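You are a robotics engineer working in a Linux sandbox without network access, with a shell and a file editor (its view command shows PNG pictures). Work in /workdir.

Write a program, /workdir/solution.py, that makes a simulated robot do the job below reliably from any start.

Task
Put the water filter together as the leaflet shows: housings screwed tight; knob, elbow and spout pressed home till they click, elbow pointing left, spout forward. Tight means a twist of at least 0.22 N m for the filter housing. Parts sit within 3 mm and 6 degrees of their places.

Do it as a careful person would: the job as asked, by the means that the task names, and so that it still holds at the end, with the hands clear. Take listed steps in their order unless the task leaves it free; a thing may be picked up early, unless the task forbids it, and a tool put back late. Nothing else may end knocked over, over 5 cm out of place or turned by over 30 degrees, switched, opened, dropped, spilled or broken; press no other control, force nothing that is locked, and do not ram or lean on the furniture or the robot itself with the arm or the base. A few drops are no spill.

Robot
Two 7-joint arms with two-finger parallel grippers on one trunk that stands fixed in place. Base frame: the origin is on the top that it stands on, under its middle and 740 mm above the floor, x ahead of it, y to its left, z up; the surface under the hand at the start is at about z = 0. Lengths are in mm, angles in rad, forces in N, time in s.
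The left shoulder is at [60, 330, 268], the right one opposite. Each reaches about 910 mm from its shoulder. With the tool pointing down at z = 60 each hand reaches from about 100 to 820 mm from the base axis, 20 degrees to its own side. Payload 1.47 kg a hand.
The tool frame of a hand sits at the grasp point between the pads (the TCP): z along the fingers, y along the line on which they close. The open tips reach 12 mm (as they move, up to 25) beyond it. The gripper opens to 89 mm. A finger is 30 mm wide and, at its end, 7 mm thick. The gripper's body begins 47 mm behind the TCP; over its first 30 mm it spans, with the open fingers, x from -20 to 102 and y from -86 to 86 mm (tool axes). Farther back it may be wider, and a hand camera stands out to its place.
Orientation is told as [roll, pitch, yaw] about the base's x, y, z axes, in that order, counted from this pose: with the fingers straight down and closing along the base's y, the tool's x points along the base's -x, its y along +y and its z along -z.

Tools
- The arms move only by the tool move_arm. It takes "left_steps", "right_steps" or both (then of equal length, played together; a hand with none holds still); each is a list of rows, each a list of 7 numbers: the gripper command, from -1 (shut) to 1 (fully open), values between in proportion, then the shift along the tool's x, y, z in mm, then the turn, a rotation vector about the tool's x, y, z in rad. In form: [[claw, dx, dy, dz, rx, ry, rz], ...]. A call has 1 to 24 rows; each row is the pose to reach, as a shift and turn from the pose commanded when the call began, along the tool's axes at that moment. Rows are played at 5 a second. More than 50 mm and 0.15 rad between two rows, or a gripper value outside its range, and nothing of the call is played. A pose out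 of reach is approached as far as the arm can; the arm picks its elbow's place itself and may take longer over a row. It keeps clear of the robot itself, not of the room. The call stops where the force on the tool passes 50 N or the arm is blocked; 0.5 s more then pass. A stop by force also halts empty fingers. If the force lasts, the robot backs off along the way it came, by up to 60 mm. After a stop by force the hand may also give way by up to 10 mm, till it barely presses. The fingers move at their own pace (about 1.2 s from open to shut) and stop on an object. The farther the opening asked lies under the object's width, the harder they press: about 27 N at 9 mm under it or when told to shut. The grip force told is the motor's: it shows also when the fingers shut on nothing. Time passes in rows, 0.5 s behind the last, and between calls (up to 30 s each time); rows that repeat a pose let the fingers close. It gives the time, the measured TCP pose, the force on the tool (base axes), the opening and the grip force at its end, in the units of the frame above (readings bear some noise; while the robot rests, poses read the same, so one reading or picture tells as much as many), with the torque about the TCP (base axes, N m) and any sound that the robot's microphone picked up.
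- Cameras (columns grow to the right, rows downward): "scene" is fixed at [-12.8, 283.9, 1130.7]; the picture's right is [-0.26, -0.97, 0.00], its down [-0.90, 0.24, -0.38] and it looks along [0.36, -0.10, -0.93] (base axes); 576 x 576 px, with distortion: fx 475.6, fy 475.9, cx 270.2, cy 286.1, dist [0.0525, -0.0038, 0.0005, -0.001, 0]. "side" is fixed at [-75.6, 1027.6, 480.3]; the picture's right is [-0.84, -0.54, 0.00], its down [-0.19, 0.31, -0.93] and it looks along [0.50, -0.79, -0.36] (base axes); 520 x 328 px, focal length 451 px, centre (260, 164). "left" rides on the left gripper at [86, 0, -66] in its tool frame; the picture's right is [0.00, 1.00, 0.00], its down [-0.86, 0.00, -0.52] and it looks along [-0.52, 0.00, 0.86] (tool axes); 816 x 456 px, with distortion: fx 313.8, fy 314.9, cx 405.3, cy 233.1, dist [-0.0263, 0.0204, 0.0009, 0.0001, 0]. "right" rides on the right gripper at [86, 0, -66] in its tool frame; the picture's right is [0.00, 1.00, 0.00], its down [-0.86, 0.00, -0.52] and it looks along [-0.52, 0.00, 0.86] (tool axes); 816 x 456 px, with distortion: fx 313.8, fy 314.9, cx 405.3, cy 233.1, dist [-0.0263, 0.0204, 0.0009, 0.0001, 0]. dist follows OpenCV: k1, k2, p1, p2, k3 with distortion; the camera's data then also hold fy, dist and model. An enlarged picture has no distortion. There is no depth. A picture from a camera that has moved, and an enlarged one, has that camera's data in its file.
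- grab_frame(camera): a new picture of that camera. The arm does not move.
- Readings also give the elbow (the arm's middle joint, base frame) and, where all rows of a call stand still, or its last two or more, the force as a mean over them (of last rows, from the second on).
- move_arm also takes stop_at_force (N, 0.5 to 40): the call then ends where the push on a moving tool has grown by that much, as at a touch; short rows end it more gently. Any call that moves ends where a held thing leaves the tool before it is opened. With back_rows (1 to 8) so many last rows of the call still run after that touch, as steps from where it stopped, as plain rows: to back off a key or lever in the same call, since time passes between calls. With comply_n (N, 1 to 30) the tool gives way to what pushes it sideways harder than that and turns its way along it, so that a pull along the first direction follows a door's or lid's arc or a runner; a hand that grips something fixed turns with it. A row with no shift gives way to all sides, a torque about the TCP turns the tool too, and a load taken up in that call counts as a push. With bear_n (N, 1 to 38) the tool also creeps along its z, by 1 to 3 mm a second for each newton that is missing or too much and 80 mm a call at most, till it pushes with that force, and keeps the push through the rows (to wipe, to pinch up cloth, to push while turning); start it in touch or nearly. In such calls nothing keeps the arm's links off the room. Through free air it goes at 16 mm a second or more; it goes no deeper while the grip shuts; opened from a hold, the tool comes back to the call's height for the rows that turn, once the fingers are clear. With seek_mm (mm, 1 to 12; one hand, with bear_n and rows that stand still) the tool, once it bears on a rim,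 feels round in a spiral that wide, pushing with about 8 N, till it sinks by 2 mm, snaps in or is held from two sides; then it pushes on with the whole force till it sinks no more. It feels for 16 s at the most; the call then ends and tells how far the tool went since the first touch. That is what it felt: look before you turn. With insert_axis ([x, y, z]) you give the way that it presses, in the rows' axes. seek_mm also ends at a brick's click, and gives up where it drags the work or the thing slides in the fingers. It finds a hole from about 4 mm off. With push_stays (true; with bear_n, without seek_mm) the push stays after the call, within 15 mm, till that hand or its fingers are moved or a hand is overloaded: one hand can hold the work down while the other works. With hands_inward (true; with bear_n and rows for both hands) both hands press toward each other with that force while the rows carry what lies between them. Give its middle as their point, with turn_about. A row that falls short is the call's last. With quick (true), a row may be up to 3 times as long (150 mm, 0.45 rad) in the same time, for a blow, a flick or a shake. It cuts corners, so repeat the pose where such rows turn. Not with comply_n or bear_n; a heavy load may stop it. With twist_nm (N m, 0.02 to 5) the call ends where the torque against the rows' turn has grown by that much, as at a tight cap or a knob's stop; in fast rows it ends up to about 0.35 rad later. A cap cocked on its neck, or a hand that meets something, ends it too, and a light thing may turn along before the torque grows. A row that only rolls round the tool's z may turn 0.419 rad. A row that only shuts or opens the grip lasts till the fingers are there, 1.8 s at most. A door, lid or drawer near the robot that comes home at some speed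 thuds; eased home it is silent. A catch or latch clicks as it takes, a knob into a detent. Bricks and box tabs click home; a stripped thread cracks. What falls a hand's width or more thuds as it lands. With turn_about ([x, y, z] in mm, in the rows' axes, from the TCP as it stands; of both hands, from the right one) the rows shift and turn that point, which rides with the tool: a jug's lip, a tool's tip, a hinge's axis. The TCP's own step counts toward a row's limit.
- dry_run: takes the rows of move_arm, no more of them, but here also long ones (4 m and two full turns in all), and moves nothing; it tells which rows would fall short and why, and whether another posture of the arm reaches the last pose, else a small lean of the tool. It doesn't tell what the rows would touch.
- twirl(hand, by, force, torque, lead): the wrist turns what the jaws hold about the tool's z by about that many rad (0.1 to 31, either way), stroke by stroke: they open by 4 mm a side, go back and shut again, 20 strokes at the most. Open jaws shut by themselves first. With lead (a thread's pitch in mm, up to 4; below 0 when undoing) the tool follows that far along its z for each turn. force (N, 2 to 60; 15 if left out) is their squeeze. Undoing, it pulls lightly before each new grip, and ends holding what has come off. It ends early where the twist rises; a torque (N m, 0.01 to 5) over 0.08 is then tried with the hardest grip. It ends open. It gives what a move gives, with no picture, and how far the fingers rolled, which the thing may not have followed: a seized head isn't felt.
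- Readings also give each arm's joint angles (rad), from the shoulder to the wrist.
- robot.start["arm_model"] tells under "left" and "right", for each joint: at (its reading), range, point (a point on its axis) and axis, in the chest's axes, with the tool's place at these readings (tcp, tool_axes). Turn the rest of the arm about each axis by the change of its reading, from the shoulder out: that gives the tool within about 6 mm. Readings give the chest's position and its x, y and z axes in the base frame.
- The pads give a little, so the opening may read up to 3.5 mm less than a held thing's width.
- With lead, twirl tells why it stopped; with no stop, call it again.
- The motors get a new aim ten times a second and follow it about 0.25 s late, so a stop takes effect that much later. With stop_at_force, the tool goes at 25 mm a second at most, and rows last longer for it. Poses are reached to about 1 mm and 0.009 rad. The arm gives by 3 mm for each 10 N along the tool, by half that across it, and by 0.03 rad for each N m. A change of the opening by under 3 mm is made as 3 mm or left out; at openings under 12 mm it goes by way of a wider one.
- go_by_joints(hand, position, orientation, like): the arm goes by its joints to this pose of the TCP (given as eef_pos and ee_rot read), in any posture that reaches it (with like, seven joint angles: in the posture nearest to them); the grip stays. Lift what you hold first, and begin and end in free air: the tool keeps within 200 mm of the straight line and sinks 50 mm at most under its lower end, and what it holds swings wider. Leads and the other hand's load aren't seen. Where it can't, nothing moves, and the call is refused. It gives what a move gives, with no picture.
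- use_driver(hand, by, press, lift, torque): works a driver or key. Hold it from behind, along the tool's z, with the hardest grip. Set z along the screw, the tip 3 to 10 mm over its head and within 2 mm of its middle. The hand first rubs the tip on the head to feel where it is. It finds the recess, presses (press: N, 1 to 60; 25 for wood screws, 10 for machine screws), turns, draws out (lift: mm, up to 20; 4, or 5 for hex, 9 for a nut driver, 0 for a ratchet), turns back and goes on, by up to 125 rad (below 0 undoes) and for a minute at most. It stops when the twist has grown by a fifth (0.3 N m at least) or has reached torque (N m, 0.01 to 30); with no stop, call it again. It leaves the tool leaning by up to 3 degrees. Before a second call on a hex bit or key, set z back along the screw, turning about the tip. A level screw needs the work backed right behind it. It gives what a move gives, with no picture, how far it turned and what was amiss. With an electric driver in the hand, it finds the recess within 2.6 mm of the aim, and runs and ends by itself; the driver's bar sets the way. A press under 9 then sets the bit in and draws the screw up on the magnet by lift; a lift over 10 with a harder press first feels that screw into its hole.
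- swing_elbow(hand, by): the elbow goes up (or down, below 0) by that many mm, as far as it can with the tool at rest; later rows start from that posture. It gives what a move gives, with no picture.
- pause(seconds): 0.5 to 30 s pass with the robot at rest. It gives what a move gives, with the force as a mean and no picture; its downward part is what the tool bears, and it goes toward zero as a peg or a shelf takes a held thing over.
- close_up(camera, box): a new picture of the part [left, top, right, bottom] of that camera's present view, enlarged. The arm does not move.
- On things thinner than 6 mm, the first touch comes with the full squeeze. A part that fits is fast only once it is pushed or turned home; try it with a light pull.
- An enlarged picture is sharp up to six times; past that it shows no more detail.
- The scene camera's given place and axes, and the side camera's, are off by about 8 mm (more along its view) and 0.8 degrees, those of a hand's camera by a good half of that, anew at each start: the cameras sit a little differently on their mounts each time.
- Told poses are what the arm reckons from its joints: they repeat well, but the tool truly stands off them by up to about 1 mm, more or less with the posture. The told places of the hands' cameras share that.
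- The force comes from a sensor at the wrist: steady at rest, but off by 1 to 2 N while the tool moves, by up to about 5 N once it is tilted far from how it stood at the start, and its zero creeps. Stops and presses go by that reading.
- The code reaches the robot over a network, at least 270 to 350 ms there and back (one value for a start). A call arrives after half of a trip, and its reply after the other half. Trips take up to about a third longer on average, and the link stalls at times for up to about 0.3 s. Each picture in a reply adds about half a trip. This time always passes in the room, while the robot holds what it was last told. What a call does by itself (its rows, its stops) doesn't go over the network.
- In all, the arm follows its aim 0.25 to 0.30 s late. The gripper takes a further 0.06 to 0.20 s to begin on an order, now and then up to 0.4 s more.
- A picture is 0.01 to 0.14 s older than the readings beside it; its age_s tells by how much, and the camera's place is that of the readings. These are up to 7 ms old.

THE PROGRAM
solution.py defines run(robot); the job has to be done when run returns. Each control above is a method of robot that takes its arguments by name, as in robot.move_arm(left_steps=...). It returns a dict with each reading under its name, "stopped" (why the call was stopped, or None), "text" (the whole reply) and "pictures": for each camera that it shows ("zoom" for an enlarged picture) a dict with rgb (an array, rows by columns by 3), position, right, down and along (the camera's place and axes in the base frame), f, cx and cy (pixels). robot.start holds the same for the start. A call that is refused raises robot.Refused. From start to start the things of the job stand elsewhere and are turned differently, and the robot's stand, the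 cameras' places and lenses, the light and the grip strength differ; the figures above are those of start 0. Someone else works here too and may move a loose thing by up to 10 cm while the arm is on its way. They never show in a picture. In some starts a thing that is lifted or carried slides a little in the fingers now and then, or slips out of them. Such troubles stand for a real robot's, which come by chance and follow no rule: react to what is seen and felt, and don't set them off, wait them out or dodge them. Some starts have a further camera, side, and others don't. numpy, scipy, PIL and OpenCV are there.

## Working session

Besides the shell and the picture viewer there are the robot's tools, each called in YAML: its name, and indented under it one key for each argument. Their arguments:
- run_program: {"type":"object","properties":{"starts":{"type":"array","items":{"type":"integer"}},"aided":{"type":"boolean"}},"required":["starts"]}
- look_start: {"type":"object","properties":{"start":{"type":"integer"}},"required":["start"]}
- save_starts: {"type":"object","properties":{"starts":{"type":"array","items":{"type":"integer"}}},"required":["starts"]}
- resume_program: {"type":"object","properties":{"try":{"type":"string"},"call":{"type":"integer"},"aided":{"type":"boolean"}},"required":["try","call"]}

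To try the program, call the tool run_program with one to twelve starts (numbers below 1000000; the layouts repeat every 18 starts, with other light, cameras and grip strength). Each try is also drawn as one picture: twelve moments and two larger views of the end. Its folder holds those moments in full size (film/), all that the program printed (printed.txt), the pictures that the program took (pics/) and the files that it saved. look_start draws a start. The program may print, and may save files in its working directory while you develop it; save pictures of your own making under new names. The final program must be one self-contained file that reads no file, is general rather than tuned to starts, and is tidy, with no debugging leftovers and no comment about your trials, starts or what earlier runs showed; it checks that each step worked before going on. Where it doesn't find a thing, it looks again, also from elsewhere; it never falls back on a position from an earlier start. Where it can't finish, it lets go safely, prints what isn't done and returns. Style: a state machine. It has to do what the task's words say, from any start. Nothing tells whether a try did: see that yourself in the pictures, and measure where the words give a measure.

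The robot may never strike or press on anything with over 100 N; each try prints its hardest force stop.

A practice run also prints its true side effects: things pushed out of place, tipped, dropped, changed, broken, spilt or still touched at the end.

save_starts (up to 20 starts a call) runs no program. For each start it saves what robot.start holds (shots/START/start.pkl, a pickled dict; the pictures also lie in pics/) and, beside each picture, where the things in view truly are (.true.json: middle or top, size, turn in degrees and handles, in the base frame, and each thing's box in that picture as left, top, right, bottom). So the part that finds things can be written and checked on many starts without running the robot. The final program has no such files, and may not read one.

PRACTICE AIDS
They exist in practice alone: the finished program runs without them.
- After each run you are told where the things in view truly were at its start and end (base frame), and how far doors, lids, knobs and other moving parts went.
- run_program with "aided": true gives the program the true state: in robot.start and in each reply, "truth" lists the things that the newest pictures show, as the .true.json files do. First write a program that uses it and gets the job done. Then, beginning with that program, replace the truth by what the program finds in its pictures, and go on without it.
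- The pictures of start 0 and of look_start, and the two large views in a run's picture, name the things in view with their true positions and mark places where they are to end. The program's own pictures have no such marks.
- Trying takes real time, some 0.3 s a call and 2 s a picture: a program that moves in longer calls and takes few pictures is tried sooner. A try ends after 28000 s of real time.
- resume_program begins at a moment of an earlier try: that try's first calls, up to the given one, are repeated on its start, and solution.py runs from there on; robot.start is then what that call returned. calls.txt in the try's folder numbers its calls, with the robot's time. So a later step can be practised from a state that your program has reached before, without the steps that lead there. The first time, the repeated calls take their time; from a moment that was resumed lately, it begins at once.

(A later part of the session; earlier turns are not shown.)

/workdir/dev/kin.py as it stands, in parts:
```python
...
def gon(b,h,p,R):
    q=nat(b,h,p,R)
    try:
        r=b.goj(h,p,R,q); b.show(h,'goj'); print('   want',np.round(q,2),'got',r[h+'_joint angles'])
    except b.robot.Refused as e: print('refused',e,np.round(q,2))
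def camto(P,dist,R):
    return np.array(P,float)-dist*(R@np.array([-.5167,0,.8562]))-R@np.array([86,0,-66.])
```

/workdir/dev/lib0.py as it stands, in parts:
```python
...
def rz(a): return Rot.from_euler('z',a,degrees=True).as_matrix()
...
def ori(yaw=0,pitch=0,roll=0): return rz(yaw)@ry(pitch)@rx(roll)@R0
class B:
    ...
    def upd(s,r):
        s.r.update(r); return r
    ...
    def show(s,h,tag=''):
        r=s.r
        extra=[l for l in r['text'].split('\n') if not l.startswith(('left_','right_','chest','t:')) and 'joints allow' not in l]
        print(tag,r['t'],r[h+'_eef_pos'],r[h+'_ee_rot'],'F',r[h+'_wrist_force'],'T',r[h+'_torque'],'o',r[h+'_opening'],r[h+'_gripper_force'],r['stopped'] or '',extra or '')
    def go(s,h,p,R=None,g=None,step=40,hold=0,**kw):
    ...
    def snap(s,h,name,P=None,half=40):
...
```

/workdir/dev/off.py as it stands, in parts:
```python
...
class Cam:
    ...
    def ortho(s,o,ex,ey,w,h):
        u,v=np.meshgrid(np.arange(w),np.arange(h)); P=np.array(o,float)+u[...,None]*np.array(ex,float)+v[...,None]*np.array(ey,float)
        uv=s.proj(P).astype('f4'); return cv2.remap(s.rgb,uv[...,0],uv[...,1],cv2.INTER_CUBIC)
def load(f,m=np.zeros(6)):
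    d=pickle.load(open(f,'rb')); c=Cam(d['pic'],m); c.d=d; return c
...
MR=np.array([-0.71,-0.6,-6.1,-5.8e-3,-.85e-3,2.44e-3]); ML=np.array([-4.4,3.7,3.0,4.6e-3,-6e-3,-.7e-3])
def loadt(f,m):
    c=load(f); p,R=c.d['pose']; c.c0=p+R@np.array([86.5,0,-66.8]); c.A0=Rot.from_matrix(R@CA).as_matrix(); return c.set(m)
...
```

View /workdir/pics/a.png

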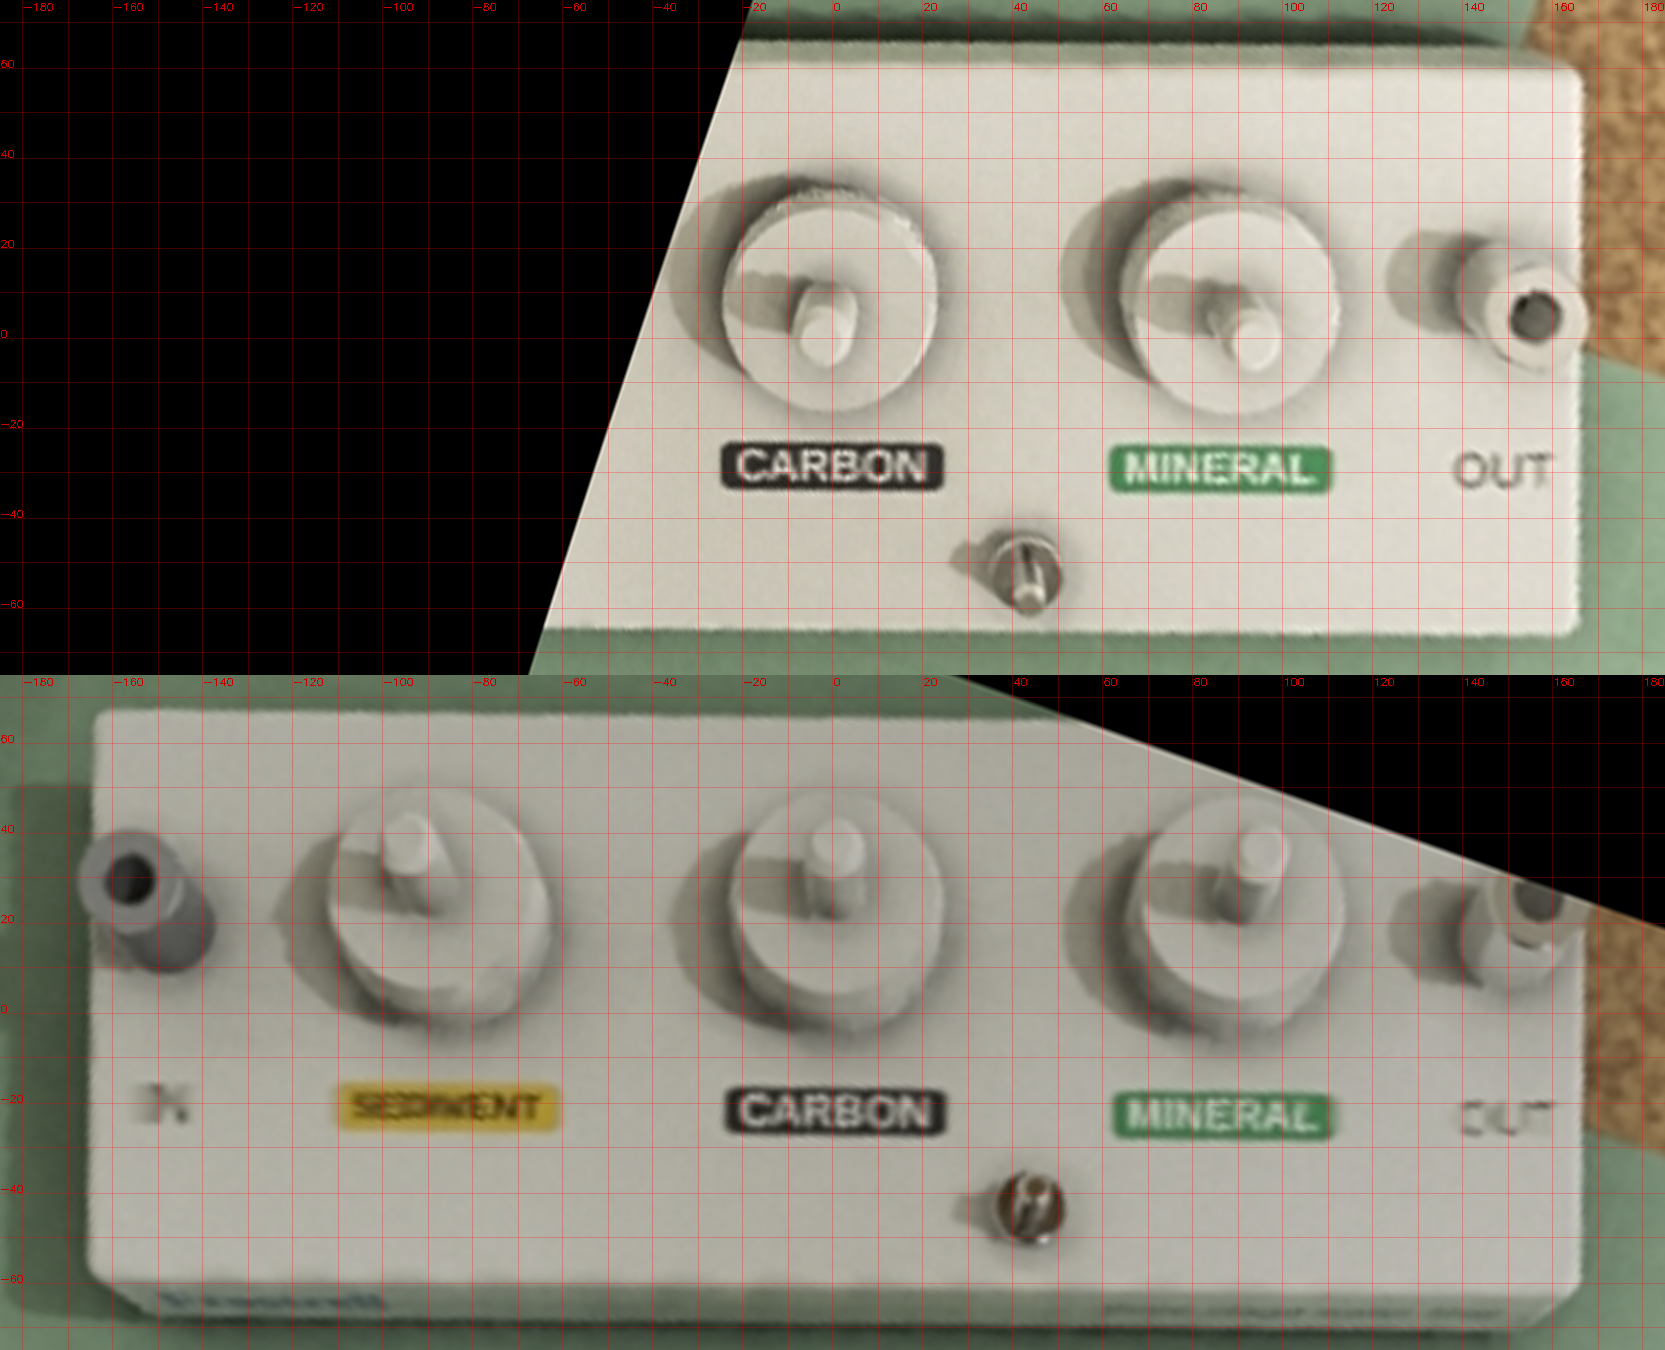

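```bash
cd /workdir/dev; cat > e4.py <<'E'
def run(robot):
    b=B(robot)
    gon(b,'left',[200,620,330],ori(150))
    h='right'
    Rb=rz(-161); pb=np.array([501,-9,0.])
    F={'in':[-149,15,45],'mid':[0,15,45],'stem':[43,-46,42],'out':[149,15,45],'green':[86,0,40],'yellow':[-86,0,40]}
    for i,(yaw,pitch,L,d) in enumerate([(-71,-25,[0,0,40],300),(109,-25,[0,0,40],300),(19,-15,[20,0,40],330),(-71,28,[0,0,40],300),(109,10,[0,0,40],270)]):
        R=ori(yaw,pitch); p=camto(pb+Rb@L,d,R)
        gon(b,h,[p[0],p[1],300],R); b.go(h,p,R); b.upd(robot.pause(seconds=1)); b.show(h); b.snap(h,f'b{i}')
        for k,l in F.items():
            try: b.snap(h,f'b{i}{k}',pb+Rb@l,38)
            except robot.Refused as e: print(k,e)
        b.go(h,[p[0],p[1],300],R)
    F={'knob':([280,-325,13],30),'elbow':([326,-330,28],35),'spout':([427,-330,88],100),'spoutf':([427,-315,30],40),'hous':([421,-217,57],70)}
    for i,(yaw,pitch,p) in enumerate([(180,-35,[560,-330,150]),(90,-15,[350,-480,230]),(160,20,[380,-300,260])]):
        R=ori(yaw,pitch)
        gon(b,h,[p[0],p[1],330],R); b.go(h,p,R); b.upd(robot.pause(seconds=1)); b.show(h); b.snap(h,f'p{i}')
        for k,(l,hf) in F.items():
            try: b.snap(h,f'p{i}{k}',l,hf)
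            except robot.Refused as e: print(k,e)
        b.go(h,[p[0],p[1],330],R)
E
sed -i 's/\[560,-330,150\]/[530,-330,190]/' e4.py
cat lib0.py kin.py e4.py | sed 's/b.show(h,.goj.); print.*$/pass/' > ../solution.py
cat > p1_geom.py <<'E'
import itertools
from dataclasses import dataclass, field

import cv2
import numpy as np
from scipy.spatial.transform import Rotation
from scipy.stats import qmc

# --------------------------------------------------------------------------------------
# Frames: 4 x 4 matrices, lengths in mm
# --------------------------------------------------------------------------------------

X, Y, Z = np.eye(3)


def frame(origin=(0, 0, 0), axes=np.eye(3)):
    pose = np.eye(4)
    pose[:3, :3], pose[:3, 3] = axes, origin
    return pose


def turn(axis, angle):
    return frame(axes=Rotation.from_rotvec(np.asarray(axis, float) * angle).as_matrix())


def inverse(pose):
    return frame(-pose[:3, :3].T @ pose[:3, 3], pose[:3, :3].T)


def apply(pose, points):
    return np.asarray(points, float) @ pose[:3, :3].T + pose[:3, 3]


def raised(pose, height):
    return frame(Z * height) @ pose


def unit(vectors):
    return vectors / (np.linalg.norm(vectors, axis=-1, keepdims=True) + 1e-12)


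def rotvec(pose):
    return Rotation.from_matrix(pose[:3, :3]).as_rotvec()


def distance(one, other):
    return float(np.linalg.norm(one[:3, 3] - other[:3, 3]))


def angle_between(one, other):
    return float(np.arccos(np.clip(unit(one) @ unit(other), -1, 1)))


def box_corners(low, high):
    return np.array(list(itertools.product(*zip(low, high))), float)

E
cat > p2_outline.py <<'E'

# --------------------------------------------------------------------------------------
# Outlines. A feature maps the eye's place to edge points, their tangents and the
# directions in which its colour ends; a shape is a list of (colour, feature).
# --------------------------------------------------------------------------------------


def round_about(radius):
    angles = np.linspace(0, 2 * np.pi, int(np.clip(2 * radius, 20, 44)), endpoint=False)
    outward = np.c_[np.cos(angles), np.sin(angles), 0 * angles]
    return outward, np.cross(Z, outward)


def circle(centre, radius, facing=1):
    """A round edge on a face that looks up (facing 1) or down (facing -1)."""
    outward, tangent = round_about(radius)

    def feature(eye):
        count = len(outward) if (eye[2] - centre[2]) * facing > 0 else 0
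        return centre + radius * outward[:count], tangent[:count], outward[:count]
    return feature


def rims(radius, low, high, side=1):
    """The stretches of a cylinder's two rims that bound it (side 1) or its bore (side -1)."""
    outward, tangent = round_about(radius)

    def feature(eye):
        found = []
        for height, facing in ((low, -1), (high, 1)):
            points = radius * outward + height * Z
            wall_seen = side * np.sum(outward * (eye - points), 1) > 0
            bounds = wall_seen != ((eye[2] - height) * facing > 0)
            found.append((points[bounds], tangent[bounds], side * outward[bounds] + facing * Z))
        return tuple(np.concatenate(column) for column in zip(*found))
    return feature


def tube(path, radius):
    """Both flanks of a round rod along the path."""
    path = np.asarray(path, float)
    tangent = unit(np.gradient(path, axis=0))

    def feature(eye):
        sight = eye - path
        sight -= tangent * np.sum(sight * tangent, 1, keepdims=True)
        lean = np.minimum(radius / np.linalg.norm(sight, axis=1, keepdims=True), 1)
        across = np.cross(tangent, unit(sight)) * np.sqrt(1 - lean ** 2)
        outward = np.concatenate([lean * unit(sight) + across, lean * unit(sight) - across])
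        return np.tile(path, (2, 1)) + radius * outward, np.tile(tangent, (2, 1)), outward
    return feature


def spaced(start, end, step=3.0):
    count = max(2, int(np.linalg.norm(np.subtract(end, start)) / step) + 1)
    return np.linspace(start, end, count)


def flanks(radius, low, high):
    return tube(spaced(low * Z, high * Z, max(2.0, (high - low) / 14)), radius)


def line(start, end, outward, step=3.0, only_from_inside=False):
    """A straight edge, if need be only where the face beyond it is turned from the eye."""
    points = spaced(start, end, step)
    tangent, outward = (np.tile(unit(np.array(v, float)), (len(points), 1))
                        for v in (points[1] - points[0], outward))

    def feature(eye):
        count = 0 if only_from_inside and (eye - points[0]) @ outward[0] > 0 else len(points)
        return points[:count], tangent[:count], outward[:count]
    return feature


def oblong(centre, half_x, half_y, corner, **manner):
    """The four sides of a level rectangle, without its corners."""
    sides = []
    for outward, along, reach, length in ((X, Y, half_x, half_y), (Y, X, half_y, half_x)):
        for sign in (1, -1):
            middle, half = centre + sign * reach * outward, (length - corner) * along
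            sides.append(line(middle - half, middle + half, sign * outward, **manner))
    return sides


def placed(pose, feature):
    back = inverse(pose)

    def moved(eye):
        points, tangent, outward = feature(apply(back, eye))
        return apply(pose, points), tangent @ pose[:3, :3].T, outward @ pose[:3, :3].T
    return moved


def drum(colour, radius, low, high):
    return [(colour, rims(radius, low, high)), (colour, flanks(radius, low + 1, high - 1))]

E
cat > p3_view.py <<'E'

# --------------------------------------------------------------------------------------
# Pictures, and fitting a shape's pose to them
# --------------------------------------------------------------------------------------

# Colour: (how much of it a pixel has, the step in that measure that makes a clear edge)
COLOURS = {
    "blue": (lambda r, g, b: (b - r) / (r + g + b), 0.10),
    "red": (lambda r, g, b: (r - g) / (r + g + b), 0.12),
    "yellow": (lambda r, g, b: (np.minimum(r, g) - b) / (r + g + b), 0.09),
    "green": (lambda r, g, b: (g - r) / (r + g + b), 0.07),
    "dark": (lambda r, g, b: -np.log(r + g + b), 0.25),
    "white": (lambda r, g, b: np.log(np.minimum(r, b)), 0.20),
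    "plain": (lambda r, g, b: -(np.abs(g - r) + np.abs(g - b)) / (r + g + b), 0.05),
    "any": (lambda r, g, b: np.log(np.dstack([r, g, b])), 0.10),
}


class View:
    """One picture with its camera's pose; hides() tells which points something covers."""

    def __init__(self, picture, pose):
        self.rgb, self.pose, self.eye = picture["rgb"], pose, pose[:3, 3]
        self.focal = np.array([picture["f"], picture.get("fy", picture["f"])])
        self.centre = np.array([picture["cx"], picture["cy"]])
        self.lens = np.array(picture.get("dist", np.zeros(5)), float)
        self.size = np.array(self.rgb.shape[1::-1])
        self.covers = []
        self._channels = {}

    def channel(self, colour):
        if colour not in self._channels:
            smooth = cv2.GaussianBlur(self.rgb.astype(np.float32), (0, 0), 0.9) + 10
            self._channels[colour] = COLOURS[colour][0](*cv2.split(smooth))
        return self._channels[colour]

    def project(self, points):
        local = (points - self.eye) @ self.pose[:3, :3]
        depth = np.maximum(local[..., 2], 1e-3)
        x, y = np.clip(local[..., 0] / depth, -3, 3), np.clip(local[..., 1] / depth, -3, 3)
        k1, k2, p1, p2, _ = self.lens
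        r2 = x * x + y * y
        gain = 1 + r2 * (k1 + r2 * k2)
        bent = np.stack([x * gain + 2 * p1 * x * y + p2 * (r2 + 2 * x * x),
                         y * gain + 2 * p2 * x * y + p1 * (r2 + 2 * y * y)], -1)
        return bent * self.focal + self.centre

    def at_height(self, pixels, height):
        """Where the pixels' rays meet a level plane."""
        flat = cv2.undistortPoints((np.reshape(pixels, (-1, 1, 2)) - self.centre) / self.focal,
                                   np.eye(3), self.lens).reshape(-1, 2)
        rays = np.c_[flat, np.ones(len(flat))] @ self.pose[:3, :3].T
        return self.eye + rays * ((height - self.eye[2]) / np.minimum(rays[:, 2:], -1e-3))

    def shows(self, points, border=3):
        pixels = self.project(points)
        shown = np.all((pixels > border) & (pixels < self.size - 1 - border), -1)
        shown &= (points - self.eye) @ self.pose[:3, 2] > 20
        for cover in self.covers:
            shown &= ~cover.hides(self.eye, points)
        return shown

    def sample(self, colour, pixels):
        pixels = pixels.astype(np.float32)
        return cv2.remap(self.channel(colour), pixels[..., 0], pixels[..., 1], cv2.INTER_LINEAR,
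                         borderMode=cv2.BORDER_REPLICATE)

    def contrast(self, colour, inside, outside):
        """The step from outside to inside, in units of a clear edge."""
        step = (self.sample(colour, inside) - self.sample(colour, outside)) / COLOURS[colour][1]
        return np.abs(step).max(-1) if colour == "any" else step


class Edges:
    """The edge points of one colour that a view should show of a shape at a pose."""

    def __init__(self, view, colour, points, tangent, outward, pivot, axes):
        self.view, self.colour = view, colour
        self.pixels = view.project(points)
        along = unit(view.project(points + 0.1 * tangent) - self.pixels)
        normal = np.c_[along[:, 1], -along[:, 0]]
        across = unit(np.cross(tangent, view.eye - points))
        across *= np.sign(np.sum(across * outward, 1, keepdims=True))
        scale = np.sum(normal * (view.project(points + 0.1 * across) - self.pixels), 1) / 0.1
        self.along, self.normal = along, normal * np.sign(scale)[:, None]
        self.scale = np.abs(scale) + 1e-6
        moves = [np.broadcast_to(axis, points.shape) for axis in axes.T]
        moves += [np.cross(axis, points - pivot) for axis in axes.T]
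        self.flow = np.stack([view.project(points + 1e-3 * move) - self.pixels
                              for move in moves], -1) / 1e-3

    def votes(self, steps, slack):
        """For each trial step of the pose, how many points lie on their edge within slack mm."""
        pixels = self.pixels + np.einsum("pij,sj->spi", self.flow, steps)
        gap = self.normal * np.maximum(slack * self.scale, 1.3)[:, None]
        return np.clip(self.view.contrast(self.colour, pixels - gap, pixels + gap), 0, 1).sum(1)

    def nearest(self, reach):
        """Each point's way in pixels to the best edge within reach mm, and that edge's contrast."""
        span = np.maximum(reach * self.scale, 2.0)[:, None]
        grid = np.linspace(-1, 1, 25)
        pixels = self.pixels[:, None] + self.normal[:, None] * (span * grid)[..., None]
        gap = (self.normal * np.maximum(span / 10, 1.2))[:, None]
        contrast = sum(self.view.contrast(self.colour, pixels + aside - gap, pixels + aside + gap)
                       for aside in self.along[:, None] * np.array([-1.5, 0, 1.5])[:, None, None, None]) / 3
        before, here, after = contrast[:, :-2], contrast[:, 1:-1], contrast[:, 2:]
        merit = np.sqrt(np.clip(here, 0, 4)) * (1 - 0.6 * grid[1:-1] ** 2)
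        merit[(here < before) | (here < after)] = 0
        rows, best = np.arange(len(here)), merit.argmax(1)
        before, here, after = before[rows, best], here[rows, best], after[rows, best]
        between = np.clip((after - before) / (2 * (2 * here - before - after) + 1e-9), -0.5, 0.5)
        offset = (grid[best + 1] + between * (grid[1] - grid[0])) * span[:, 0]
        return offset, np.where(merit[rows, best] > 0, here, 0)


def edges_of(shape, pose, views, axes):
    found = []
    for view in views:
        eye, by_colour = apply(inverse(pose), view.eye), {}
        for colour, feature in shape:
            by_colour.setdefault(colour, []).append(feature(eye))
        for colour, pieces in by_colour.items():
            points, tangent, outward = (np.concatenate(column) @ pose[:3, :3].T
                                        for column in zip(*pieces))
            points += pose[:3, 3]
            shown = view.shows(points)
            if shown.any():
                found.append(Edges(view, colour, points[shown], tangent[shown], outward[shown],
                                   pose[:3, 3], axes))
    return found


@dataclass
class Fit:
    pose: np.ndarray
    support: float = 0.0        # the share of the expected edge points that were found
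    count: int = 0              # how many were found
    doubt: np.ndarray = field(default_factory=lambda: np.full(6, np.inf))


TRIAL_STEPS = np.r_[np.zeros((1, 6)), 2 * qmc.Sobol(6, seed=1).random(1024) - 1]


def fit(shape, start, spread, views, axes=np.eye(3), grain=0.3):
    """Fit a pose that may lie off start by spread (three shifts, three turns, along axes).

    grain is how closely, in mm, the views can be expected to agree with the shape.
    """
    spread, total = np.maximum(spread, 1e-5), np.zeros(6)

    def pose():
        axes_now = Rotation.from_rotvec(axes @ total[3:]).as_matrix() @ start[:3, :3]
        return frame(start[:3, 3] + axes @ total[:3], axes_now)

    span = spread.astype(float)
    for _ in range(4):
        edges = edges_of(shape, pose(), views, axes)
        if not edges:
            return Fit(start)
        sweep = np.concatenate([np.abs(np.einsum("pi,pij->pj", e.normal, e.flow)) / e.scale[:, None]
                                for e in edges]).mean(0) * span
        slack = max(0.25 * np.linalg.norm(sweep), grain)
        steps = TRIAL_STEPS * span
        votes = sum(e.votes(steps, slack) for e in edges)
        total += steps[np.argmax(votes * (1 - 0.03 * np.sum(((total + steps) / spread) ** 2, 1)))]
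        span *= 0.45
        if slack <= 1.5 * grain:
            break

    for reach in np.maximum(np.array([2.5, 1.6, 1.0, 0.0, 0.0]) * slack, 3 * grain):
        edges = edges_of(shape, pose(), views, axes)
        if not edges:
            return Fit(start)
        offset, contrast = (np.concatenate(column) for column in zip(*(e.nearest(reach) for e in edges)))
        slope = np.concatenate([np.einsum("pi,pij->pj", e.normal, e.flow) for e in edges])
        noise = np.maximum(np.concatenate([e.scale for e in edges]) * reach / 3, 0.7)
        step = np.zeros(6)
        for _ in range(4):
            miss = (offset - slope @ step) / noise
            weight = np.clip(2 * contrast - 0.5, 0, 1) / (noise * (1 + miss ** 2)) ** 2
            stiffness = slope.T @ (weight[:, None] * slope) / 4 + np.diag(4 / spread ** 2)
            step = np.linalg.solve(stiffness, slope.T @ (weight * offset) / 4 - 4 * total / spread ** 2)
        total += step
    found = (np.abs(miss) < 1.5) & (contrast > 0.5)
    return Fit(pose(), found.mean(), int(found.sum()), np.sqrt(np.diag(np.linalg.inv(stiffness))))

E
```

```text
(no output)
```

run_program:
  starts: [9]
  aided: true

```text
start 9: the program ran to its end; ended at 99 s after 86 calls; force stops 0; side effects: none; picture: runs/008_start9/film.png
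truly, at the start (base frame, mm): water filter base middle [501.0, -9.0, 31.0], turned -161.0 degrees; rubber seal middle [250.0, 452.0, 15.0], turned -8.0 degrees; sediment cartridge middle [433.0, 316.0, 47.0], turned -8.0 degrees; rubber seal middle [349.0, 438.0, 15.0], turned -8.0 degrees; carbon cartridge middle [275.0, 337.0, 47.0], turned -13.0 degrees; rubber seal middle [448.0, 425.0, 15.0], turned -8.0 degrees; mineral cartridge middle [334.0, 330.0, 47.0], turned -8.0 degrees; filter housing middle [221.0, -226.0, 57.0], turned 3.0 degrees; filter housing middle [321.0, -222.0, 57.0], turned 3.0 degrees; filter housing middle [421.0, -217.0, 57.0], turned 3.0 degrees; filter spout middle [427.0, -343.0, 88.0], turned 3.0 degrees; inlet elbow middle [326.0, -325.0, 28.0], turned 93.0 degrees; flow knob middle [280.0, -325.0, 13.0], turned -7.0 degrees; cartridge tray middle [341.0, 384.0, 6.0], turned -98.0 degrees; water filter leaflet middle [640.0, 445.0, 133.0], turned -90.0 degrees; housing tray middle [324.0, -277.0, 10.0], turned -87.0 degrees
truly, at the end (base frame, mm): water filter base middle [501.0, -9.0, 31.0], turned -161.0 degrees; rubber seal middle [250.0, 452.0, 15.0], turned -8.0 degrees; sediment cartridge middle [433.0, 316.0, 47.0], turned -8.0 degrees; rubber seal middle [349.0, 438.0, 15.0], turned -8.0 degrees; carbon cartridge middle [275.0, 337.0, 47.0], turned -13.0 degrees; rubber seal middle [448.0, 425.0, 15.0], turned -8.0 degrees; mineral cartridge middle [334.0, 330.0, 47.0], turned -8.0 degrees; filter housing middle [221.0, -226.0, 57.0], turned 3.0 degrees; filter housing middle [321.0, -222.0, 57.0], turned 3.0 degrees; filter housing middle [421.0, -217.0, 57.0], turned 3.0 degrees; filter spout middle [427.0,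 -343.0, 88.0], turned 3.0 degrees; inlet elbow middle [326.0, -325.0, 28.0], turned 93.0 degrees; flow knob middle [280.0, -325.0, 13.0], turned -7.0 degrees; housing tray middle [324.0, -277.0, 10.0], turned -87.0 degrees; cartridge tray middle [341.0, 384.0, 6.0], turned -98.0 degrees
 10.2 [453.4, 126.3, 183.5] [-0.004, -0.435, -1.239] F [0.1, 0.0, -0.1] T [0.0, 0.02, -0.01] o 88.8 0.0  
 22.7 [547.1, -144.2, 184.0] [0.002, -0.435, 1.902] F [0.0, 0.1, 0.2] T [-0.04, -0.01, 0.0] o 88.8 0.0  
 36.6 [351.5, -61.0, 228.2] [-0.002, -0.258, 0.33] F [-0.2, -0.1, 0.2] T [0.0, -0.01, 0.0] o 88.8 0.1  
 47.2 [509.4, -36.3, 240.4] [0.003, 0.492, -1.243] F [-0.1, 0.3, 0.1] T [-0.07, -0.03, 0.01] o 88.8 0.0  
 60.7 [508.3, -31.8, 211.9] [-0.002, 0.178, 1.904] F [-0.2, 0.1, -0.3] T [-0.02, -0.03, 0.0] o 88.8 0.0  
 72.9 [529.4, -330.2, 189.7] [0.003, -0.618, 3.133] F [0.1, 0.2, -0.4] T [-0.02, 0.03, 0.0] o 88.8 0.0  
 83.9 [349.6, -480.6, 230.4] [0.002, -0.264, 1.571] F [-0.1, 0.2, -0.2] T [-0.03, -0.02, 0.0] o 88.8 0.0  
 94.0 [379.6, -299.8, 260.3] [-0.002, 0.347, 2.796] F [-0.4, 0.1, -0.1] T [-0.02, -0.04, 0.0] o 88.8 0.0
```

```bash
cd /workdir/dev; python3 -c "
from off import *
s=7; rows=[]
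R=Rot.from_euler('z',-161.3,degrees=True).as_matrix(); p=np.array([501,-9,0.])
for v in ('b0','b1'):
  out=[]
  for k,(x,y) in {'in':(-149,15),'mid':(0,15),'stem':(43,-46),'out':(149,15)}.items():
    c=loadt(f'../runs/008_start9/{v}{k}.pkl',MR)
    out.append(grid(c.ortho(p+R@[x-28,y,75],R[:,0]/s,-R[:,2]/s,int(56*s),int(65*s)),x-28,75,s,step=5,lab=10,fy=-1,gam=1.5))
  rows.append(np.hstack(out))
cv2.imwrite('../pics/a.png',np.vstack(rows)[:,:,::-1])
"
```

```text
(no output)
```

View /workdir/pics/a.png

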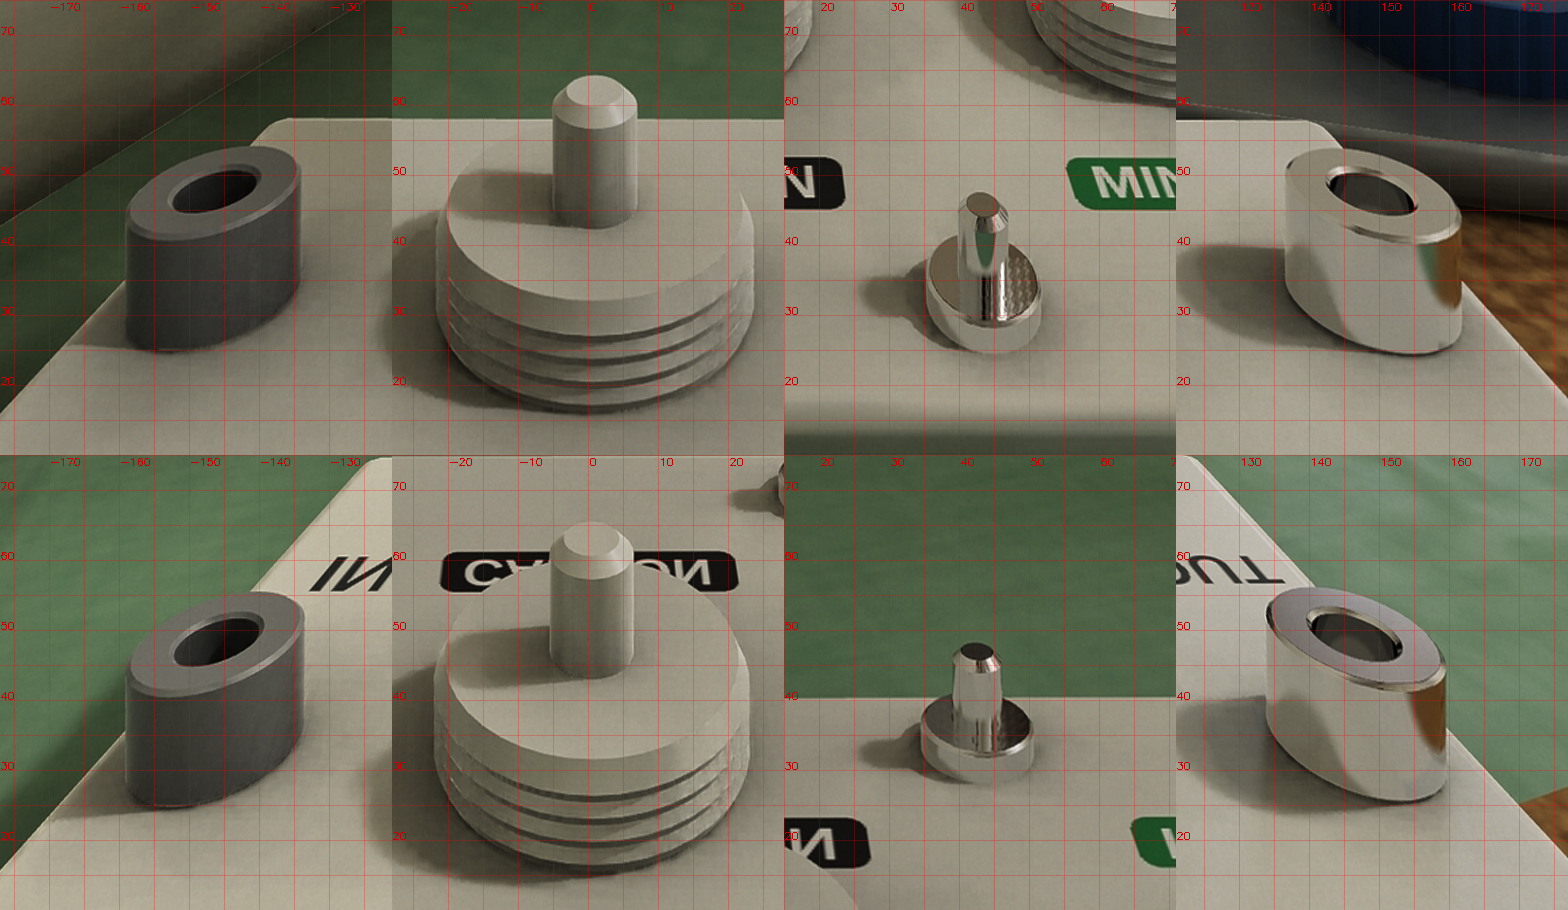

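```bash
cd /workdir/dev; python3 -c "
from off import *
def v(f,p,yaw,x0,x1,z0,z1,s,step=5,lab=10):
    R=Rot.from_euler('z',yaw,degrees=True).as_matrix(); c=loadt(f'../runs/008_start9/{f}.pkl',MR)
    print(f,R.T@(c.c-p))
    return grid(c.ortho(np.array(p)+R@[x0,0,z1],R[:,0]/s,-R[:,2]/s,int((x1-x0)*s),int((z1-z0)*s)),x0,z1,s,step=step,lab=lab,fy=-1,gam=.8)
a=v('p0spout',[425.7,-315,0],-87,-30,90,-10,190,4,10,20)
b=v('p0hous',[421,-217,0],93,-40,40,-30,130,5,5,10)
c=np.vstack([v('p0spoutf',[425.7,-315,0],-87,-25,35,-5,75,5),v('p1elbow',[325.8,-317,0],3,-25,35,-5,75,5)])
d=np.vstack([v('p0elbow',[325.8,-317,0],-87,-25,35,-5,75,5),v('p1knob',[280,-325,0],3,-25,35,-25,55,5)])
cv2.imwrite('../pics/a.png',np.hstack([a,b,c,d])[:,:,::-1])
"
```

```text
p0spout [ 26.69 217.64 195.9 ]
p0hous [-124.8  -217.21  195.9 ]
p0spoutf [ 26.69 217.64 195.9 ]
p1elbow [  10.54 -270.28  276.1 ]
p0elbow [ 29.92 317.51 195.9 ]
p1knob [  56.7  -264.68  276.1 ]
```

View /workdir/pics/a.png

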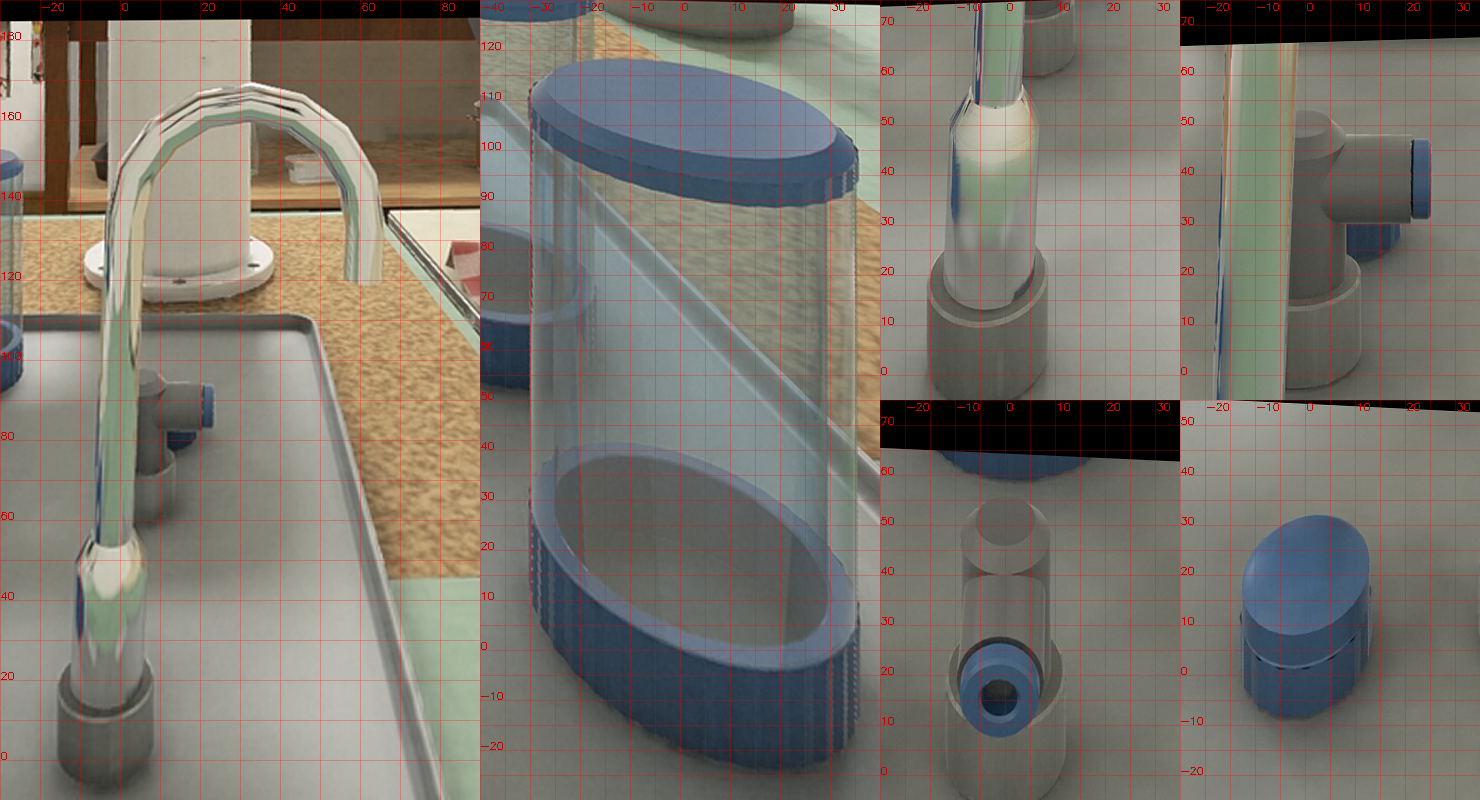

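```bash
cd /workdir/dev; cat > util.py <<'E'
import pickle,glob,json,sys,os,time
np.set_printoptions(precision=2,suppress=True,linewidth=170)
CA_=Rotation.from_matrix(np.array([[0,1,0],[-.8562,0,-.5167],[-.5167,0,.8562]]).T).as_matrix()
def mount_(m): return frame([86.5,0,-66.8],CA_)@frame(m[:3],Rotation.from_rotvec(m[3:]).as_matrix())
MR=np.array([-0.71,-0.6,-6.1,-5.8e-3,-.85e-3,2.44e-3]); ML=np.array([-4.4,3.7,3.0,4.6e-3,-6e-3,-.7e-3])
def oldview(f,m):
    d=pickle.load(open(f,'rb')); v=View(d['pic'],frame(*d['pose'])@mount_(m)); v.d=d; return v
def overlay(v,items,scale=1):
    im=np.ascontiguousarray(cv2.resize(v.rgb,None,fx=scale,fy=scale)[:,:,::-1])
    for shape,pose in items:
        for e in edges_of(shape,pose,[v],np.eye(3)):
            off,con=e.nearest(1.)
            for p,o,c,s in zip(e.pixels,off,con,e.scale):
                cv2.circle(im,tuple(int(x) for x in ((p+.5)*scale-.5)*16),16,(0,255,0) if c>.5 and abs(o)<max(1.1,.5*s) else (0,0,255),-1,cv2.LINE_AA,4)
    return im
def sheet(ims,cols,w,out='/workdir/pics/a.png'):
    ims=[cv2.resize(i,(w,int(i.shape[0]*w/i.shape[1])),interpolation=cv2.INTER_AREA) for i in ims]
    H=max(i.shape[0] for i in ims); ims=[cv2.copyMakeBorder(i,0,H-i.shape[0],0,0,0) for i in ims]
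    while len(ims)%cols: ims.append(ims[0]*0)
    cv2.imwrite(out,np.vstack([np.hstack(ims[i:i+cols]) for i in range(0,len(ims),cols)]))
E
cat > /tmp/t.py <<'E'
from scipy.optimize import least_squares
G0=dict(top=32,px=86,py=15,lx=86,ly=-25.5,lw=24.5,lh=5.3,sx=148,sy=15,sr=11,sz=48,hr=5.8,tx=43,ty=-46,cr=8,cz=36,tr=3.5,gr=6,bx=165,by=63,br=22.3,bz=45.5,bt=21)
def shape(g):
    top=g['top']; S=[]
    for col,k in (('yellow',-1),('dark',0),('green',1)):
        S+=[(col,f) for f in oblong(np.array([k*g['lx'],g['ly'],top]),g['lw'],g['lh'],3)]
        at=frame([k*g['px'],g['py'],0])
        S+=[('any',placed(at,flanks(g['gr'],48,59))),('any',placed(at,circle(np.array([0,0,g['bz']]),g['bt'])))]
    for k in (-1,1):
        at=frame([k*g['sx'],g['sy'],0])
        S+=[(c,placed(at,f)) for c,f in drum('any',g['sr'],top,g['sz']-.6)]+[('any',placed(at,circle(np.array([0,0,g['sz']-.3]),g['hr'])))]
    at=frame([g['tx'],g['ty'],0])
    S+=[('any',placed(at,rims(g['cr'],top,g['cz']))),('any',placed(at,flanks(g['tr'],39,44)))]
    S+=[('white',f) for f in oblong(np.array([0,0,top-.8]),g['bx']-.8,g['by']-.8,6,step=6,only_from_inside=True)]
    return S
T0=frame([501,-9,0])@turn(Z,np.radians(-161.3))
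groups=[[oldview(f,MR) for f in sorted(glob.glob(f'/workdir/runs/008_start9/b{i}*.pkl'))] for i in range(5)]
keys=list(G0); g=dict(G0); poses=[T0]*5
for it in range(4):
    for i,vs in enumerate(groups):
        r=fit(shape(g),poses[i],np.array([2,2,2,.005,.005,.005]) if it==0 else np.array([.5,.5,.5,.002,.002,.002]),vs,grain=.4 if it<2 else .2)
        if it==0: poses[i]=r.pose
        if it==3:print(i,r.pose[:3,3],rotvec(r.pose@inverse(T0))*1000,r.support,r.count,r.doubt[:3])
    rows=[];rhs=[]
    for i,vs in enumerate(groups):
        for v in vs:
            eye=apply(inverse(poses[i]),v.eye); S=shape(g); Sd=[shape({**g,k:g[k]+.01}) for k in keys] if (i,v)==(0,vs[0]) else Sd
            for j,(col,f) in enumerate(S):
                P,Tn,N=f(eye)
                if not len(P): continue
                Pw=apply(poses[i],P); ok=v.shows(Pw)
                if not ok.any(): continue
                Rm=poses[i][:3,:3]; e=Edges(v,col,Pw[ok],Tn[ok]@Rm.T,N[ok]@Rm.T,poses[i][:3,3],np.eye(3)); off,con=e.nearest([1.5,1,.7,.6][it])
                J=np.zeros((ok.sum(),len(keys)+30))
                for k in range(len(keys)):
                    P2=Sd[k][j][1](eye)[0]
                    if len(P2)==len(P) and np.abs(P2-P).max()<.1: J[:,k]=((v.project(apply(poses[i],P2[ok]))-e.pixels)*e.normal).sum(1)/.01
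                J[:,len(keys)+6*i:len(keys)+6*i+6]=np.einsum('pi,pij->pj',e.normal,e.flow)
                m=con>.6; rows.append(J[m]/.7); rhs.append(off[m]/.7)
    A=np.vstack(rows); b=np.concatenate(rhs); x=np.zeros(A.shape[1]); n=len(keys)
    pw=np.r_[np.full(n,1/3.),np.tile([1/.5]*3+[1/.001]*3,5)]; pw[keys.index('bx')]=100; pw[keys.index('top')]=100
    cur=np.r_[[g[k]-G0[k] for k in keys],np.concatenate([np.r_[p[:3,3]-T0[:3,3],rotvec(p@inverse(T0))] for p in poses])]
    for _ in range(10):
        w=1/(1+(b-A@x)**2)/4; x=np.linalg.solve(A.T@(w[:,None]*A)+np.diag(pw**2),A.T@(w*b)-pw**2*cur)
    g={k:g[k]+x[j] for j,k in enumerate(keys)}
    poses=[frame(p[:3,3]+x[n+6*i:n+6*i+3],Rotation.from_rotvec(x[n+6*i+3:n+6*i+6]).as_matrix()@p[:3,:3]) for i,p in enumerate(poses)]
    print({k:round(float(v),2) for k,v in g.items()},np.median(abs(b-A@x)))
sheet([overlay(groups[i][j],[(shape(g),poses[i])]) for i,j in ((0,0),(3,0),(3,2),(4,3),(4,4),(2,5))],3,600)
E
cat p1_geom.py p2_outline.py p3_view.py util.py /tmp/t.py > /tmp/k.py; time python3 /tmp/k.py
```

```text
{'top': 32.0, 'px': 85.34, 'py': 13.87, 'lx': 85.36, 'ly': -25.63, 'lw': 24.66, 'lh': 5.22, 'sx': 147.51, 'sy': 13.97, 'sr': 10.9, 'sz': 47.82, 'hr': 5.29, 'tx': 42.57, 'ty': -47.2, 'cr': 8.03, 'cz': 35.34, 'tr': 3.39, 'gr': 6.02, 'bx': 165.0, 'by': 62.83, 'br': 22.3, 'bz': 45.79, 'bt': 21.11} 0.6555345043231031
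{'top': 32.0, 'px': 85.32, 'py': 13.79, 'lx': 85.36, 'ly': -25.69, 'lw': 24.67, 'lh': 5.21, 'sx': 147.53, 'sy': 13.82, 'sr': 10.95, 'sz': 47.64, 'hr': 5.17, 'tx': 42.56, 'ty': -47.39, 'cr': 8.07, 'cz': 35.15, 'tr': 3.46, 'gr': 6.01, 'bx': 165.0, 'by': 62.8, 'br': 22.3, 'bz': 45.81, 'bt': 21.11} 0.5964394695762631
{'top': 32.0, 'px': 85.32, 'py': 13.77, 'lx': 85.36, 'ly': -25.71, 'lw': 24.67, 'lh': 5.21, 'sx': 147.54, 'sy': 13.79, 'sr': 10.97, 'sz': 47.64, 'hr': 5.16, 'tx': 42.56, 'ty': -47.41, 'cr': 8.08, 'cz': 35.06, 'tr': 3.49, 'gr': 6.01, 'bx': 165.0, 'by': 62.8, 'br': 22.3, 'bz': 45.8, 'bt': 21.1} 0.5681057258280202
0 [500.42 -10.16   0.25] [ 5.84  2.74 -3.3 ] 0.7512367491166078 1063 [0.04 0.08 0.05]
1 [500.25  -8.28  -0.23] [-3.4  -0.53 -3.08] 0.70362765229295 1028 [0.04 0.08 0.05]
2 [501.13  -9.57   0.23] [-1.71  3.01 -3.85] 0.7560617193240264 1029 [0.11 0.05 0.1 ]
3 [500.59  -9.57  -0.44] [ 0.33  1.23 -3.27] 0.7857701329163409 1005 [0.03 0.04 0.09]
4 [500.62  -8.82  -0.35] [ 0.15 -0.9  -3.55] 0.8595810705973623 1108 [0.03 0.04 0.06]
{'top': 32.0, 'px': 85.32, 'py': 13.75, 'lx': 85.36, 'ly': -25.73, 'lw': 24.67, 'lh': 5.21, 'sx': 147.54, 'sy': 13.77, 'sr': 10.97, 'sz': 47.63, 'hr': 5.16, 'tx': 42.56, 'ty': -47.44, 'cr': 8.09, 'cz': 35.04, 'tr': 3.49, 'gr': 6.01, 'bx': 165.0, 'by': 62.79, 'br': 22.3, 'bz': 45.79, 'bt': 21.1} 0.5626556937335367
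real	0m12.083s
user	0m11.872s
sys	0m0.550s
```

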